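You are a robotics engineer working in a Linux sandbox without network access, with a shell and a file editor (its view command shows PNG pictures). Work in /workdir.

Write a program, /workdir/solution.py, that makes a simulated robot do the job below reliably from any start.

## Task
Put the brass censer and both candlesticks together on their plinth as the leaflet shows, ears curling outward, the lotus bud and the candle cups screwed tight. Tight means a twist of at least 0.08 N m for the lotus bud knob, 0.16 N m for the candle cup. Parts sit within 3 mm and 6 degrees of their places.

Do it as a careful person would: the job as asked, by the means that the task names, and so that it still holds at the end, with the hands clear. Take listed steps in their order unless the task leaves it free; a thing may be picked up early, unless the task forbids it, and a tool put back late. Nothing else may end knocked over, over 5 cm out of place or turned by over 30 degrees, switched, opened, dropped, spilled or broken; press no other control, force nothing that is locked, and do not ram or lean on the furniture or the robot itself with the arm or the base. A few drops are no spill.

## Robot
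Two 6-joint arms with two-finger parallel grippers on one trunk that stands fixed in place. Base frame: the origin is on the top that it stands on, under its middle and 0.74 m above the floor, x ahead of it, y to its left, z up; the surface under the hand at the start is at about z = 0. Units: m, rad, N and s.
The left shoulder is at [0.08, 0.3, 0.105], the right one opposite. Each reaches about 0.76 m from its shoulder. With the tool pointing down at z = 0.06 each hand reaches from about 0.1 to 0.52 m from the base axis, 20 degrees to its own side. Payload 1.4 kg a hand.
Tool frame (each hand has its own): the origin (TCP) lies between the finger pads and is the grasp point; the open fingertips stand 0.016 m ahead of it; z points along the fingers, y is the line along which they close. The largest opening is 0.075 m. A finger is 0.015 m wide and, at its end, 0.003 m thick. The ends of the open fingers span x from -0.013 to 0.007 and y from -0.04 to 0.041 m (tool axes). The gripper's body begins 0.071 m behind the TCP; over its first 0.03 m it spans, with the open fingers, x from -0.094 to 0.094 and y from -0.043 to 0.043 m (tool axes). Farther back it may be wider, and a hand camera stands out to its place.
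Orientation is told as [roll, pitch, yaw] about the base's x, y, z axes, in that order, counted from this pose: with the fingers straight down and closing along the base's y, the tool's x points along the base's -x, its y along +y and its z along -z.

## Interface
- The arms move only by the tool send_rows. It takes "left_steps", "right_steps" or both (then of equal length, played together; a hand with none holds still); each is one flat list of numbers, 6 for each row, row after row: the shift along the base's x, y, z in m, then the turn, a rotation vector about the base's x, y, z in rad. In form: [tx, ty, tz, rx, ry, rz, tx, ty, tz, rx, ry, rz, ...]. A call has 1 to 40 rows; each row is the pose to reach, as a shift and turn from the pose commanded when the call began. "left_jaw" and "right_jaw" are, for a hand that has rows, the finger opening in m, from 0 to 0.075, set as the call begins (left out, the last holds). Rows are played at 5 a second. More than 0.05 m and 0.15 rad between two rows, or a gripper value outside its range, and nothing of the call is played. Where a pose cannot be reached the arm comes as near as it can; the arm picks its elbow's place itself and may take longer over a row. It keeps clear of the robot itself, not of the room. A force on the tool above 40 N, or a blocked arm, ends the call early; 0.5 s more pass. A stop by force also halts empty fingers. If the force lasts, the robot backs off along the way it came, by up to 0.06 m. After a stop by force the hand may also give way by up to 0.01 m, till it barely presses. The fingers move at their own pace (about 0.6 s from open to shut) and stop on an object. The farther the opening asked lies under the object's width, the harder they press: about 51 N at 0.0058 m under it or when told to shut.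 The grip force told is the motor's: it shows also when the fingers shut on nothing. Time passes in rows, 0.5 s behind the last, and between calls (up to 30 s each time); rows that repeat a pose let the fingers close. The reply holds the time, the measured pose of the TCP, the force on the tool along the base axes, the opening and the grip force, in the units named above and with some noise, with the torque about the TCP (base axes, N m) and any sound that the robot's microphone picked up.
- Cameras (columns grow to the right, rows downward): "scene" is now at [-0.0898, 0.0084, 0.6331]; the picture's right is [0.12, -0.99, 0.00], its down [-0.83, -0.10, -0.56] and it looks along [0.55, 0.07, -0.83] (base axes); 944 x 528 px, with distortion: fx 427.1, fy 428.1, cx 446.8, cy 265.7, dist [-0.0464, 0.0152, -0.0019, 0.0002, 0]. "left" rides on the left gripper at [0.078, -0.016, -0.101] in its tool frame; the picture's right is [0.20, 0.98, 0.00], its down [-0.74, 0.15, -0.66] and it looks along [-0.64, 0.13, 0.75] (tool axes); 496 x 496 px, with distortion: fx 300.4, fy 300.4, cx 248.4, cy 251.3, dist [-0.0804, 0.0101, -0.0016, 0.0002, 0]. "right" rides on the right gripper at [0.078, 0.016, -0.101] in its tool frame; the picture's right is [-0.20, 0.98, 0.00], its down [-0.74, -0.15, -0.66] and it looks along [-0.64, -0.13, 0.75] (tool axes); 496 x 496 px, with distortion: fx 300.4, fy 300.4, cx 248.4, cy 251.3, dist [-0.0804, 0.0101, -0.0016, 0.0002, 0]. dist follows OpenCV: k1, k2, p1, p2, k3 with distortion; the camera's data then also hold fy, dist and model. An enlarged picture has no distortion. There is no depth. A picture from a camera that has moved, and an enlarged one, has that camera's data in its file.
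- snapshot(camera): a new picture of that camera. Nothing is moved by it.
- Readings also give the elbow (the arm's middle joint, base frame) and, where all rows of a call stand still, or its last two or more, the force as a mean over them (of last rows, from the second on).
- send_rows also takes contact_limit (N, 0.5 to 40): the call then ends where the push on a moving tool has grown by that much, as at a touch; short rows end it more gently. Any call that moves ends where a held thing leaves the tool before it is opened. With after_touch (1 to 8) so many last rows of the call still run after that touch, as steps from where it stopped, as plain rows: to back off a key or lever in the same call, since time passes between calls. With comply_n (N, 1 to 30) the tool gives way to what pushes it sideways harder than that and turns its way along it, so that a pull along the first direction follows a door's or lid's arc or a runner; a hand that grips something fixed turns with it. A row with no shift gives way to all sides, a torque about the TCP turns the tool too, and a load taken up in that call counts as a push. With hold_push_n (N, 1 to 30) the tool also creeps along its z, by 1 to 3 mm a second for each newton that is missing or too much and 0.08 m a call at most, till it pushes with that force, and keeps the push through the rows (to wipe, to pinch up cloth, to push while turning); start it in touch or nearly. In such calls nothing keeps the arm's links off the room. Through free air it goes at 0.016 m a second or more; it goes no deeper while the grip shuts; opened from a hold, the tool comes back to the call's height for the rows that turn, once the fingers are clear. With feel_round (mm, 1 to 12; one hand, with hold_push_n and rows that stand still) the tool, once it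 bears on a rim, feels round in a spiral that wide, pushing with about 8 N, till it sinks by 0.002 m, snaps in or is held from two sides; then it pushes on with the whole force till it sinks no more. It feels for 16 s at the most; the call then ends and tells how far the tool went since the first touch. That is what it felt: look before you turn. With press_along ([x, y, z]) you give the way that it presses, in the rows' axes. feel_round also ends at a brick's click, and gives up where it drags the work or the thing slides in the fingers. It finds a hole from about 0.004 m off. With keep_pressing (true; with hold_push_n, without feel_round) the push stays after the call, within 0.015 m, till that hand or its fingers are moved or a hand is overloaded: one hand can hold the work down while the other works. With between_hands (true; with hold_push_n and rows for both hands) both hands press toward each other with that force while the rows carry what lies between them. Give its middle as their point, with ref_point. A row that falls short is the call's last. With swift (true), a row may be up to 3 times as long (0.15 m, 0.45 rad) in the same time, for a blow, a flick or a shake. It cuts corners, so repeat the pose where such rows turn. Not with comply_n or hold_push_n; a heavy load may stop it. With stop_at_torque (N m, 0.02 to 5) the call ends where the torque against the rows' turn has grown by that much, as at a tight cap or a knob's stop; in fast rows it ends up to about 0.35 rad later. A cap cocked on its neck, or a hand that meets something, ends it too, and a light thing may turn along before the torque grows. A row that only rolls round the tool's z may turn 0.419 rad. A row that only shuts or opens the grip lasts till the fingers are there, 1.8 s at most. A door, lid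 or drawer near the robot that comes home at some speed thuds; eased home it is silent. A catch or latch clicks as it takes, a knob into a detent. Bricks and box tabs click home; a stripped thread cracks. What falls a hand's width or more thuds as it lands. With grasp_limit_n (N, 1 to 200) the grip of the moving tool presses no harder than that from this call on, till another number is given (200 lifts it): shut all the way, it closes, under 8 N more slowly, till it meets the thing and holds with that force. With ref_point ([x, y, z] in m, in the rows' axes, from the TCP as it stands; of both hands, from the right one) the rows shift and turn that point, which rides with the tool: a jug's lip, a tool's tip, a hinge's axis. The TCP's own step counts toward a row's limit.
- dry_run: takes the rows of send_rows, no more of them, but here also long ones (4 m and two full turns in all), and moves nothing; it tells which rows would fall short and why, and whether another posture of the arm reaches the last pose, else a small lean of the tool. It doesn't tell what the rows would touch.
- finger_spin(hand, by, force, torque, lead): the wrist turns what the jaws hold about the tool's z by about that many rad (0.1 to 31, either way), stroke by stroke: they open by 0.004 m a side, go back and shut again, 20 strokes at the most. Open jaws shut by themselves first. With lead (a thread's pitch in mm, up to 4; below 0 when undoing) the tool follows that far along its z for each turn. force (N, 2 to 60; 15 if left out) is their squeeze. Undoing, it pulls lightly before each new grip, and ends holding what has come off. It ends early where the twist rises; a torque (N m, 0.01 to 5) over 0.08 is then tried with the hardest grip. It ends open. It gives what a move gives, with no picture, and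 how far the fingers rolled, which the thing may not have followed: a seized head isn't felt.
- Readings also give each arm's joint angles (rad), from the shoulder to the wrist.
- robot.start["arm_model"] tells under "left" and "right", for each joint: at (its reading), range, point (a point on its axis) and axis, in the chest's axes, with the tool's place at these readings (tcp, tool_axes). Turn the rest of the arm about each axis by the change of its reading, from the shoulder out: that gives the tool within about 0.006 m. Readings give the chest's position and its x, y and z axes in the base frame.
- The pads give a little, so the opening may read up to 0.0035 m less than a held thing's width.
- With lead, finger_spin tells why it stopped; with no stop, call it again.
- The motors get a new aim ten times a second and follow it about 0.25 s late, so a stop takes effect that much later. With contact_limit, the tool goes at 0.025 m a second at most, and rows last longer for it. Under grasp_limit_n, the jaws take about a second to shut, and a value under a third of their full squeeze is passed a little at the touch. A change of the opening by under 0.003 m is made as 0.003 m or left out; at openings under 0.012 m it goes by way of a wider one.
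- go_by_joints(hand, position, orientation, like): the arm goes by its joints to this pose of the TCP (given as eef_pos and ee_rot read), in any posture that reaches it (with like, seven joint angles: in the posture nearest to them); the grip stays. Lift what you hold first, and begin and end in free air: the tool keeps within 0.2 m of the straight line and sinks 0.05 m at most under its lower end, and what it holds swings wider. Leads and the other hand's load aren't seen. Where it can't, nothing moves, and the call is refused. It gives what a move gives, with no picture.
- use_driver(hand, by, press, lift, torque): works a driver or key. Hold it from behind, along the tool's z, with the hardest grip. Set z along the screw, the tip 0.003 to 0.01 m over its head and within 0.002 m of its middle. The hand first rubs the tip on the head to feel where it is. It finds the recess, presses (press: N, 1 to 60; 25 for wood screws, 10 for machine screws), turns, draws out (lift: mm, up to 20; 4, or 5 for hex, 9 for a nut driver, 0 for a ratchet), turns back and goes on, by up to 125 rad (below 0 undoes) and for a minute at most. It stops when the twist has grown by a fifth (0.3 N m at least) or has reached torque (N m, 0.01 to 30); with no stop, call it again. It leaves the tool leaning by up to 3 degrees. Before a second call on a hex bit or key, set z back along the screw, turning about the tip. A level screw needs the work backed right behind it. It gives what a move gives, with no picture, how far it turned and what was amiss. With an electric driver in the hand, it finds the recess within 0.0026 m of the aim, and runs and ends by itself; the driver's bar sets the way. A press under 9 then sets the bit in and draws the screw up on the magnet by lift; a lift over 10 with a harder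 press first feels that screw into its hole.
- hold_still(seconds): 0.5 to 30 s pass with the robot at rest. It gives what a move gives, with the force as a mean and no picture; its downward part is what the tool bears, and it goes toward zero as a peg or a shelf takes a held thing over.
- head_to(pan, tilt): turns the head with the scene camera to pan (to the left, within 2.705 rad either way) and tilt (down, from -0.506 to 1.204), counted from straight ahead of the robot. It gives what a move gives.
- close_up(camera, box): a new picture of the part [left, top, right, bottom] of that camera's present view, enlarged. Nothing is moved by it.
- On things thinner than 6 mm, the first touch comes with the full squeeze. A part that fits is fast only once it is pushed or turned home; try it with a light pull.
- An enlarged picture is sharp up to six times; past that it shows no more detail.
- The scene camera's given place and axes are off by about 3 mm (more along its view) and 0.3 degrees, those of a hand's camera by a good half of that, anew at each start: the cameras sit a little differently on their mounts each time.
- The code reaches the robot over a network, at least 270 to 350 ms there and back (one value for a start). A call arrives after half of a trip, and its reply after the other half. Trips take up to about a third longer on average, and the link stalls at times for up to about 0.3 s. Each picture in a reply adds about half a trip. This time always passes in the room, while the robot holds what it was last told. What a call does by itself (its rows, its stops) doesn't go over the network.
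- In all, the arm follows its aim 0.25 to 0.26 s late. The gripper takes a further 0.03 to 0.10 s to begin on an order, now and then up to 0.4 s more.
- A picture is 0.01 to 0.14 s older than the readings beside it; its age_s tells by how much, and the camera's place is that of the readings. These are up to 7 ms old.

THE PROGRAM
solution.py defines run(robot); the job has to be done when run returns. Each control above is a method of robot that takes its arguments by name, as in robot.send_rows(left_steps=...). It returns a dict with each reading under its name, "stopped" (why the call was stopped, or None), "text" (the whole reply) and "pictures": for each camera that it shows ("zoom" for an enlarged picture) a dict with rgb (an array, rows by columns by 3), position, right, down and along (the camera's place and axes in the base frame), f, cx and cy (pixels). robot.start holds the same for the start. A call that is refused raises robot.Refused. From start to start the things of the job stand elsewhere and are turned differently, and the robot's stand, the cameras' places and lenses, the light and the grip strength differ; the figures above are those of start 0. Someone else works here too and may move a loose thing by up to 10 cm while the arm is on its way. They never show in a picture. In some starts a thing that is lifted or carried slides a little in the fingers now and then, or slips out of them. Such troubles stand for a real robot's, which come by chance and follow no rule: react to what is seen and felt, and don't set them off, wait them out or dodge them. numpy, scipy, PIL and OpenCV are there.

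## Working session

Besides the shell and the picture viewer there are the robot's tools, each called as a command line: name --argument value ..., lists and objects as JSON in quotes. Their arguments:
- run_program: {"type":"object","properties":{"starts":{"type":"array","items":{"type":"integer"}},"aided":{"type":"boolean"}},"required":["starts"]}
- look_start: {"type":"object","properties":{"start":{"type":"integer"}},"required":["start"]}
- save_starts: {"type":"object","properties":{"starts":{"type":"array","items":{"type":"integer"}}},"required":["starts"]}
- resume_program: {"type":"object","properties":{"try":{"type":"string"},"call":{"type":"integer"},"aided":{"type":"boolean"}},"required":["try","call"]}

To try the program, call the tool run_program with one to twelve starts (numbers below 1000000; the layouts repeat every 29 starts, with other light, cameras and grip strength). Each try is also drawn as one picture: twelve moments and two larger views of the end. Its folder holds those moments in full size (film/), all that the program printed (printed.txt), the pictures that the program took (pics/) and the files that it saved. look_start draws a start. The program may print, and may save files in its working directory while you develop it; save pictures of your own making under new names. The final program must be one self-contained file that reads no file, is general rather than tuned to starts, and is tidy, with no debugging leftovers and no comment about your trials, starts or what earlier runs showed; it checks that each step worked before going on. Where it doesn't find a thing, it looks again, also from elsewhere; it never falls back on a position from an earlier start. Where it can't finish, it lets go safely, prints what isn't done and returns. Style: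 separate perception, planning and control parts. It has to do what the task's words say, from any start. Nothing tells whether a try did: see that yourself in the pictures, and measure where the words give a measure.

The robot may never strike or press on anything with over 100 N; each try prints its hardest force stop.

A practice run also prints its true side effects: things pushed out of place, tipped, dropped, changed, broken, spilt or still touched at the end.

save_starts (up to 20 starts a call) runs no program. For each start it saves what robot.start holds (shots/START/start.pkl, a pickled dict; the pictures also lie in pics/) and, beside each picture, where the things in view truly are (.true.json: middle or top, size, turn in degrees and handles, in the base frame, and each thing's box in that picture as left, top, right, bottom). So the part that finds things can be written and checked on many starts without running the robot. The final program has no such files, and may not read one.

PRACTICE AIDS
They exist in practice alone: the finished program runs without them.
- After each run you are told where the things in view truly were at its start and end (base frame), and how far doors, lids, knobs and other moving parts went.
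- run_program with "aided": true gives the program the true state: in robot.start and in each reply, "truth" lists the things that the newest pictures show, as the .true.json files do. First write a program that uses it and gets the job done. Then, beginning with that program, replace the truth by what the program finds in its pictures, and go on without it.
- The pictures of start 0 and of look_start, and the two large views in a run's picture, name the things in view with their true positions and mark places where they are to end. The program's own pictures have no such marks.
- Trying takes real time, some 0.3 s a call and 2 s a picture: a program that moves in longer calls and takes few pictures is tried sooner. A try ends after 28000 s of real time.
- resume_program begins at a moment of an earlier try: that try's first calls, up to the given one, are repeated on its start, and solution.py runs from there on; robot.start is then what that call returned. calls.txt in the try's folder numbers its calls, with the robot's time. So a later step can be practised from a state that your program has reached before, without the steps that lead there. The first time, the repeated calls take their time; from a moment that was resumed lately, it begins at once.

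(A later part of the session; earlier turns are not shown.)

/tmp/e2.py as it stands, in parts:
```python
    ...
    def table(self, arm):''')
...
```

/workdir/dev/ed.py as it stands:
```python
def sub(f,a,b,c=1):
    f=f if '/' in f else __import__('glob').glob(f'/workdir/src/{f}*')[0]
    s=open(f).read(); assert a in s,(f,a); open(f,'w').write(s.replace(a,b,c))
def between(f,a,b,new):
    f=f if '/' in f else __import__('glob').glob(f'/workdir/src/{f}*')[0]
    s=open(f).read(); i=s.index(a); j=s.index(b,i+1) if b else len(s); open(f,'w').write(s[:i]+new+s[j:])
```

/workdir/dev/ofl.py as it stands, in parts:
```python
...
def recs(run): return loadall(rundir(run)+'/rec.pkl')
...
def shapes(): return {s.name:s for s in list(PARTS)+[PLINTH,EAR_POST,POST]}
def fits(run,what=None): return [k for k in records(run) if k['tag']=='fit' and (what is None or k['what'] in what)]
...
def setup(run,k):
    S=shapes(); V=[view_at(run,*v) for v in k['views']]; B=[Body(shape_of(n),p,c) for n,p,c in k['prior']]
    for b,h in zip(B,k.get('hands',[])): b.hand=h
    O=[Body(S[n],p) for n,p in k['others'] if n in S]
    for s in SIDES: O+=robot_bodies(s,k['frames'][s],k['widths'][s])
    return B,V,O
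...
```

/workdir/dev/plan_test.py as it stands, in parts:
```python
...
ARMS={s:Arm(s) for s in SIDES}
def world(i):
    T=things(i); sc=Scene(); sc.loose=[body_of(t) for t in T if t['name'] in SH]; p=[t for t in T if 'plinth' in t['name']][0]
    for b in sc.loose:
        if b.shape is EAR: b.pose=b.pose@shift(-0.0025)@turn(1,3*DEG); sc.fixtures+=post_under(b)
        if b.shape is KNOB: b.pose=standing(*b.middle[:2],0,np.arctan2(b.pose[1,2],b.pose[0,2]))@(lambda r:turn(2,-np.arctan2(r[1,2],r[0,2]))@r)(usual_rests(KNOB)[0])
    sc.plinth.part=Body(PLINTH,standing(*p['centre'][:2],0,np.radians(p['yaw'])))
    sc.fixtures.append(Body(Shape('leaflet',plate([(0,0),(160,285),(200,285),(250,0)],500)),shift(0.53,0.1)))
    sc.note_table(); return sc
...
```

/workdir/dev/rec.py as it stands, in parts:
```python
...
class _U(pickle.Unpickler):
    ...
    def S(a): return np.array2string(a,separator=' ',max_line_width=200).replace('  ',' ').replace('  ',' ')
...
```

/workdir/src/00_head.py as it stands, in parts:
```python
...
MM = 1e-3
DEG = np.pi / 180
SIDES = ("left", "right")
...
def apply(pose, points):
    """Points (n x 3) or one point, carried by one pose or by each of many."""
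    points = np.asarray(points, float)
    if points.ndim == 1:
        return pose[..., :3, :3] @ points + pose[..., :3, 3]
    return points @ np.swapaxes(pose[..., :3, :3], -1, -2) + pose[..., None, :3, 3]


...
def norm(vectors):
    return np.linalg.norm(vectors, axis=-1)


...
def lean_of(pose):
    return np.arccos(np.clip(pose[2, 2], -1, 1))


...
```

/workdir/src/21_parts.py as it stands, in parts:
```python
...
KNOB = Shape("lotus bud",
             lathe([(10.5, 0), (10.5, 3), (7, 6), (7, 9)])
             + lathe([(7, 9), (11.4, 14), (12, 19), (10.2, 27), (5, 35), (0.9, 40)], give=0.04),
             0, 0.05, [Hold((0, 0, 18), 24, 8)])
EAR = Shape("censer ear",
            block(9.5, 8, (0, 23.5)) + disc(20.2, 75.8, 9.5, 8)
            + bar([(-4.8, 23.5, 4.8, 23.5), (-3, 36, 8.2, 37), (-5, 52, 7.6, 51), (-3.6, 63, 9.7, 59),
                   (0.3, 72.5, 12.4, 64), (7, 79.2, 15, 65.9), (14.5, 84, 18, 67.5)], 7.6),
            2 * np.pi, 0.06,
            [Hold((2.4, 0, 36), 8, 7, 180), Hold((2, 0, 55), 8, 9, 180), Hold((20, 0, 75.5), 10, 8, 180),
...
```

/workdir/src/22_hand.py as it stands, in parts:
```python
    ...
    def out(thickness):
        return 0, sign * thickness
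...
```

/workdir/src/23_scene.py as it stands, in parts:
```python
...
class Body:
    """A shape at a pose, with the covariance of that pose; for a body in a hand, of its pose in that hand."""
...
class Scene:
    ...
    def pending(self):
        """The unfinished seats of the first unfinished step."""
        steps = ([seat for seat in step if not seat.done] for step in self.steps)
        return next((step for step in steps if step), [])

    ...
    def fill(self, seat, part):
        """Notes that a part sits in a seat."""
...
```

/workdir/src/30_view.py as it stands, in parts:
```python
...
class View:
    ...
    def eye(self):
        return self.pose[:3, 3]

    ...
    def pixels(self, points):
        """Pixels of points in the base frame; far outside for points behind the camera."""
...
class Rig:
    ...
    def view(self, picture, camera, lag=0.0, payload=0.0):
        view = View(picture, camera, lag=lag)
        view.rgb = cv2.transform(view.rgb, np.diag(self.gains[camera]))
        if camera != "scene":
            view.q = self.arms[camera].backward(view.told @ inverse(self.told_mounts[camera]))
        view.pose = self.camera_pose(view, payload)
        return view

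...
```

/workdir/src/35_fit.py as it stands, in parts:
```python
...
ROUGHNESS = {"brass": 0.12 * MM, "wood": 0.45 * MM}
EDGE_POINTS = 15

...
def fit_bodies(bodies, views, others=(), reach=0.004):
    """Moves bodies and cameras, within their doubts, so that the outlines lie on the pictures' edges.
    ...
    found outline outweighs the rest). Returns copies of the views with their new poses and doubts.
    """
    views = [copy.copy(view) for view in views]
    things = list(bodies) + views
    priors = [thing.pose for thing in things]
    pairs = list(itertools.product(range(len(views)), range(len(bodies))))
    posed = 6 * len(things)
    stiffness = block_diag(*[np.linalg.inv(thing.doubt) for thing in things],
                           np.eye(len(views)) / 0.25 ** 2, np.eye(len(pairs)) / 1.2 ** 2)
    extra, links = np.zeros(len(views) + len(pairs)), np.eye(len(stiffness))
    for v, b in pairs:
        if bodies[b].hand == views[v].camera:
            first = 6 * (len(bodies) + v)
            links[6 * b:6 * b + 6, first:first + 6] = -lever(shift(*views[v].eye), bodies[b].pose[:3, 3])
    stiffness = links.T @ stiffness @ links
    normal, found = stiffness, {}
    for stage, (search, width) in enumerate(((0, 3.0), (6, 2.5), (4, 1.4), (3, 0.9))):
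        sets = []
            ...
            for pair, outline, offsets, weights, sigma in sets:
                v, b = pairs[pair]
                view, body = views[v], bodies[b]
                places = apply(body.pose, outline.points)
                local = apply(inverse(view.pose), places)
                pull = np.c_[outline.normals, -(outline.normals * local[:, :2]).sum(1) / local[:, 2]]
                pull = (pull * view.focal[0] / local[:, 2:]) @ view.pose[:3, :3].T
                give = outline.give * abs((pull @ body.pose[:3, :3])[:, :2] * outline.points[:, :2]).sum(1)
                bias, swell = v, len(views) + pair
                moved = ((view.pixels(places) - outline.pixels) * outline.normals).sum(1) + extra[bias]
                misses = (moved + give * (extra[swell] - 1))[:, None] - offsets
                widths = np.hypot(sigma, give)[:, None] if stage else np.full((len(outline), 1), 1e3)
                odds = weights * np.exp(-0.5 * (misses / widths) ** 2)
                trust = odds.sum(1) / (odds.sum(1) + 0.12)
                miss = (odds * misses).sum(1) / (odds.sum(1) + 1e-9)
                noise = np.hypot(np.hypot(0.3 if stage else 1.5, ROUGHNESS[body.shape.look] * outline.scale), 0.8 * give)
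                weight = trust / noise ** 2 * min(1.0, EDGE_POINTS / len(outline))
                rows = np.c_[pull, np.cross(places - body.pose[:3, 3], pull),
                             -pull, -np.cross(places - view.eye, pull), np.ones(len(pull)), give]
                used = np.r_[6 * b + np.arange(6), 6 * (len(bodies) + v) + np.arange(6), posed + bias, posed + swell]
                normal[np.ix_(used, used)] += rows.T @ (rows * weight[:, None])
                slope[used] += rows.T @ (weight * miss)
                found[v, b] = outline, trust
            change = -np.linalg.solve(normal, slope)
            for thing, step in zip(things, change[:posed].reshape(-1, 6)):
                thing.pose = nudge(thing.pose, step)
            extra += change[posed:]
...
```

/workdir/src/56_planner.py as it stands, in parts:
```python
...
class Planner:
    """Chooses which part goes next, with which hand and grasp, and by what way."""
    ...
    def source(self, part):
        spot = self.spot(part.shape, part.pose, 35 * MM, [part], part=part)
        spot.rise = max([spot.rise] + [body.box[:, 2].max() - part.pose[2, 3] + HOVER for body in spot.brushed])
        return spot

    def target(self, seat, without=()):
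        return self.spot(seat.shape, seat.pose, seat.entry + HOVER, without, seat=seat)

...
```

```bash
cd /workdir && cat > /tmp/a4.py <<'E'
exec(open('/workdir/dev/plan_test.py').read().split("if __name__")[0])
def force(sc,seat):
    b=next((b for b in sc.loose if b.shape is seat.shape),None) or Body(seat.shape,None); b.pose=seat.pose; sc.fill(seat,b); seat.tight=True
for i in range(int(sys.argv[1]),29,2):
    sc=world(i); pl=Planner(ARMS,sc,np.random.default_rng(0))
    while sc.pending()[0].shape is not EAR: force(sc,sc.pending()[0])
    seats=sc.pending(); ears=[b for b in sc.loose if b.shape is EAR]; out=[]
    if not ears: print(i,'none'); continue
    src=pl.source(ears[0]); S={s:src.table(a) for s,a in ARMS.items()}
    f=lambda c:'-' if not np.isfinite(c) else f'{c:.0f}'
    out.append('src '+' '.join(s[0]+':'+','.join(f(S[s][h].min()) for h in range(6)) for s in SIDES))
    for seat in seats:
        t=pl.target(seat); T={s:t.table(a) for s,a in ARMS.items()}
        out.append('tgt '+','.join(f(min(T[s][h].min() for s in SIDES)) for h in range(6))+' dir '+','.join(f(min((S[s]+T[s])[h].min() for s in SIDES)) for h in range(6)))
    print(i,' | '.join(out),flush=True)
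E
(python3 /tmp/a4.py 0 > /tmp/o0 &  python3 /tmp/a4.py 1 > /tmp/o1; wait); sort -n /tmp/o0 /tmp/o1
```

```text
Traceback (most recent call last):
Traceback (most recent call last):
  File "/tmp/a4.py", line 1, in <module>
    exec(open('/workdir/dev/plan_test.py').read().split("if __name__")[0])
    ~~~~^^^^^^^^^^^^^^^^^^^^^^^^^^^^^^^^^^^^^^^^^^^^^^^^^^^^^^^^^^^^^^^^^^
  File "<string>", line 1
    exec(open('/workdir/dev/fit_test.py').read().split("
                                                       ^
SyntaxError: unterminated string literal (detected at line 1)
  File "/tmp/a4.py", line 1, in <module>
    exec(open('/workdir/dev/plan_test.py').read().split("if __name__")[0])
    ~~~~^^^^^^^^^^^^^^^^^^^^^^^^^^^^^^^^^^^^^^^^^^^^^^^^^^^^^^^^^^^^^^^^^^
  File "<string>", line 1
    exec(open('/workdir/dev/fit_test.py').read().split("
                                                       ^
SyntaxError: unterminated string literal (detected at line 1)
```

```bash
cd /workdir && sed -i '1s/.*/exec(open("\/workdir\/dev\/plan_test.py").read().split("\\nif __name__")[0])/' /tmp/a4.py; (python3 /tmp/a4.py 0 > /tmp/o0 &  python3 /tmp/a4.py 1 > /tmp/o1; wait); sort -n /tmp/o0 /tmp/o1
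```

```text
0 src l:-,-,1,-,3,4 r:1,1,0,2,1,1 | tgt 1,1,2,1,2,2 dir -,-,5,4,3,3 | tgt 1,1,3,2,2,2 dir 3,4,-,-,5,6
1 src l:-,-,-,-,-,- r:1,1,0,2,1,1 | tgt 3,-,6,3,2,2 dir 4,-,-,4,3,4 | tgt 1,1,1,1,2,2 dir 2,2,6,-,-,-
2 src l:1,0,0,-,-,- r:1,0,0,-,-,- | tgt 1,1,2,-,-,- dir 1,1,2,-,-,- | tgt 1,1,1,2,2,3 dir -,-,-,-,-,-
3 src l:0,0,0,-,-,- r:1,0,0,3,2,3 | tgt 1,1,1,2,2,2 dir 3,2,4,-,7,6 | tgt 1,1,1,2,2,2 dir 2,1,3,-,-,-
4 src l:0,0,0,3,1,1 r:1,1,0,1,1,1 | tgt 1,1,1,1,2,2 dir 1,1,1,4,3,3 | tgt 1,3,8,2,2,2 dir -,-,-,-,-,-
5 src l:0,0,0,-,-,- r:1,0,0,2,2,2 | tgt 1,1,6,3,2,2 dir 2,2,-,-,4,5 | tgt 1,1,1,2,2,2 dir 2,1,3,-,-,-
6 src l:0,0,0,-,-,- r:1,1,1,-,-,- | tgt 1,1,1,2,2,2 dir 1,1,4,-,-,- | tgt 1,1,1,2,2,2 dir -,-,-,-,-,-
7 src l:-,-,-,-,-,- r:0,0,0,1,1,1 | tgt 3,-,10,-,-,2 dir 4,-,-,-,-,3 | tgt 1,1,1,2,2,2 dir 1,1,5,-,-,-
8 src l:-,-,-,-,-,- r:1,1,0,-,-,- | tgt 1,1,3,-,3,2 dir 2,2,-,-,-,- | tgt 1,1,1,-,4,3 dir 2,1,3,-,-,-
9 src l:-,-,-,-,-,- r:1,1,1,-,3,4 | tgt 1,1,1,2,1,2 dir 2,2,2,-,6,6 | tgt 1,1,1,2,1,2 dir -,-,-,-,-,-
10 src l:0,0,0,1,1,1 r:1,1,0,1,1,1 | tgt 1,1,1,2,1,2 dir 2,1,1,3,2,3 | tgt 1,1,1,2,2,2 dir -,-,-,-,-,-
11 src l:-,-,-,-,-,- r:1,0,0,1,1,2 | tgt 3,-,8,-,-,2 dir -,-,-,-,-,4 | tgt 1,1,1,2,2,2 dir 1,1,3,-,-,-
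12 src l:0,0,0,1,1,1 r:1,1,0,2,1,1 | tgt 1,1,1,2,2,2 dir 2,2,1,3,3,3 | tgt 1,1,1,2,1,2 dir 4,4,-,-,-,-
13 src l:2,1,0,-,-,- r:1,1,1,-,-,- | tgt 1,1,1,2,1,2 dir -,-,-,-,-,- | tgt 1,1,1,1,2,2 dir 2,2,2,-,-,-
14 src l:1,1,1,-,-,- r:1,1,1,-,-,- | tgt 1,1,4,2,2,2 dir 2,2,6,-,-,- | tgt -,-,-,2,2,2 dir -,-,-,-,-,-
15 src l:1,0,0,1,1,1 r:1,0,0,1,1,1 | tgt 1,1,1,2,2,2 dir 1,1,1,3,3,3 | tgt 1,3,8,2,3,2 dir -,-,-,-,-,-
16 src l:0,0,0,-,-,3 r:1,0,0,-,-,- | tgt 1,1,2,2,2,2 dir 4,-,-,-,-,- | tgt 1,1,1,2,2,2 dir 1,1,1,-,-,6
17 src l:0,0,0,-,-,- r:1,1,1,-,-,- | tgt 1,1,2,2,2,2 dir 2,2,4,-,-,- | tgt 1,1,1,1,2,2 dir 2,1,5,-,-,-
18 src l:0,0,0,3,1,1 r:1,1,0,2,1,1 | tgt 1,1,1,1,2,2 dir 1,1,1,4,4,3 | tgt 1,3,8,2,2,2 dir -,-,-,-,-,-
19 src l:-,2,2,-,-,- r:1,0,0,2,1,1 | tgt 1,1,6,3,2,2 dir 2,3,-,-,3,4 | tgt 1,1,1,2,2,2 dir 2,1,3,-,-,-
20 src l:0,0,0,1,1,1 r:1,1,0,2,1,1 | tgt 1,1,2,2,2,2 dir 1,2,2,4,3,3 | tgt 3,-,-,-,3,2 dir 4,-,-,-,-,-
21 src l:0,0,0,-,-,- r:1,1,0,2,1,1 | tgt 1,1,1,2,2,2 dir 2,1,1,-,4,4 | tgt 1,1,1,2,2,2 dir -,-,-,-,-,-
22 src l:0,0,0,-,-,- r:1,1,1,-,3,3 | tgt 1,1,1,2,2,2 dir -,1,4,-,6,5 | tgt 1,1,1,2,2,2 dir -,-,-,-,-,-
23 src l:0,0,0,-,-,- r:1,0,1,-,-,- | tgt 1,1,1,2,1,2 dir 1,1,4,-,-,- | tgt 1,1,1,2,2,2 dir -,-,-,-,-,-
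24 src l:1,1,0,1,1,1 r:1,1,0,1,1,1 | tgt 1,1,2,2,2,2 dir 1,2,3,3,3,3 | tgt 3,-,-,4,2,2 dir 4,-,-,-,-,-
25 src l:-,-,-,-,-,- r:0,0,0,1,1,1 | tgt 3,-,10,-,-,2 dir -,-,-,-,-,5 | tgt 1,1,1,2,2,2 dir 1,1,3,-,-,6
26 src l:1,0,0,3,1,1 r:1,0,0,3,2,1 | tgt 1,1,2,2,2,2 dir 1,2,2,5,3,3 | tgt 3,-,-,-,3,2 dir 4,-,-,-,-,-
27 src l:-,-,-,-,2,1 r:1,1,0,-,1,1 | tgt 1,1,1,2,2,2 dir 2,2,1,-,4,4 | tgt 1,2,6,2,2,2 dir -,-,-,-,-,4
28 src l:-,-,3,-,-,- r:1,1,1,-,-,3 | tgt 1,1,1,2,2,2 dir -,-,6,-,-,5 | tgt 1,1,1,2,2,2 dir -,-,-,-,-,-
```

```bash
cd /workdir && python3 - <<'E'
exec(open('dev/ed.py').read())
sub('35','''                           np.eye(len(views)) / 0.25 ** 2, np.eye(len(pairs)) / 1.2 ** 2)
    extra, links = np.zeros(len(views) + len(pairs)), np.eye(len(stiffness))''','''                           np.eye(len(pairs)), np.eye(len(pairs)) / 1.2 ** 2)
    extra, links = np.zeros(2 * len(pairs)), np.eye(len(stiffness))''')
sub('35','''                bias, swell = v, len(views) + pair
                moved = ((view.pixels(places) - outline.pixels) * outline.normals).sum(1) + extra[bias]
''','''                bias, swell, blur = pair, len(pairs) + pair, np.hypot(0.25, EDGE_BIAS * outline.scale)
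                moved = ((view.pixels(places) - outline.pixels) * outline.normals).sum(1) + extra[bias] * blur
''')
sub('35','weight = trust / noise ** 2 * min(1.0, EDGE_POINTS / len(outline))','weight = trust / noise ** 2 * EDGE_POINTS / max(len(outline), MANY)')
sub('35','np.ones(len(pull)), give]','np.full(len(pull), blur), give]')
sub('35','EDGE_POINTS = 15','EDGE_POINTS, EDGE_BIAS, MANY = 15, 0.15 * MM, 100')
E
cat > /tmp/a5.py <<'E'
exec(open('/workdir/dev/ofl.py').read())
cases=[]
for run in ('022_start0','022_start2','022_start1','022_start13'):
    R={r['n']:r for r in recs(run)}; seen=set()
    for k in fits(run,['grip','locate','inspect']):
        if k['n'] in seen: continue
        seen.add(k['n']); name,p,c=k['prior'][0]; sh=shapes()[name]
        T=[t for t in R[k['n']]['reply'].get('truth') or [] if name in t['name'] and norm(np.array(t['centre'])-apply(p,sh.middle))<0.004]
        if T and sh is not KNOB and abs(T[0].get('tilt',0)-lean_of(p)/DEG)<2.5: cases.append((run,k,T[0]))
cases=cases[int(sys.argv[1])::2]; S=[setup(r,k) for r,k,t in cases]; print(len(cases))
for EDGE_POINTS,EDGE_BIAS,MANY,rough in ((15,0,15,.12),(15,.15e-3,100,.12),(6,.15e-3,100,.12),(6,.25e-3,100,.2),(3,.25e-3,100,.25)):
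    ROUGHNESS['brass']=rough*MM; E={}
    for (run,k,t),(B,V,O) in zip(cases,S):
        B=[copy.copy(b) for b in B]
        for v,d in zip(V,k['doubts']): v.doubt=d
        fit_bodies(B,V,O,k['reach']); e=(B[0].middle-t['centre'])/MM
        E.setdefault(k['what'],[]).append([norm(e[:2]),abs(e[2]),abs(lean_of(B[0].pose)/DEG-t.get('tilt',0)),B[0].support])
    print(EDGE_POINTS,EDGE_BIAS,MANY,rough,*[f"{w} {np.sqrt((np.array(e)**2).mean(0)).round(2)}" for w,e in E.items()],flush=True)
E
(python3 /tmp/a5.py 0 > /tmp/o0 &  python3 /tmp/a5.py 1 > /tmp/o1; wait); cat /tmp/o0 /tmp/o1
```

```text
67
15 0 15 0.12 locate [1.52 0.55 0.17 0.81] grip [1.53 1.14 0.88 0.8 ] inspect [1.08 0.48 0.37 0.81]
15 0.00015 100 0.12 locate [1.47 0.49 0.17 0.81] grip [1.42 1.18 0.66 0.8 ] inspect [1.17 0.45 0.37 0.81]
6 0.00015 100 0.12 locate [1.45 0.51 0.16 0.81] grip [1.42 1.14 0.68 0.8 ] inspect [1.12 0.37 0.35 0.81]
6 0.00025 100 0.2 locate [1.41 0.51 0.16 0.8 ] grip [1.37 1.1  0.74 0.8 ] inspect [1.14 0.33 0.38 0.8 ]
3 0.00025 100 0.25 locate [1.43 0.49 0.15 0.8 ] grip [1.37 1.08 0.8  0.78] inspect [1.23 0.32 0.42 0.79]
67
15 0 15 0.12 grip [1.56 1.5  1.06 0.81] locate [1.08 0.79 0.26 0.82] inspect [1.04 0.49 0.36 0.79]
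15 0.00015 100 0.12 grip [1.43 1.38 0.85 0.81] locate [1.07 0.93 0.22 0.82] inspect [1.02 0.49 0.34 0.79]
6 0.00015 100 0.12 grip [1.37 1.36 0.75 0.8 ] locate [1.19 0.86 0.25 0.82] inspect [1.07 0.45 0.31 0.79]
6 0.00025 100 0.2 grip [1.34 1.32 0.77 0.8 ] locate [1.26 0.86 0.25 0.81] inspect [1.05 0.44 0.34 0.78]
3 0.00025 100 0.25 grip [1.37 1.24 0.73 0.78] locate [1.34 0.84 0.27 0.81] inspect [1.   0.38 0.31 0.79]
```

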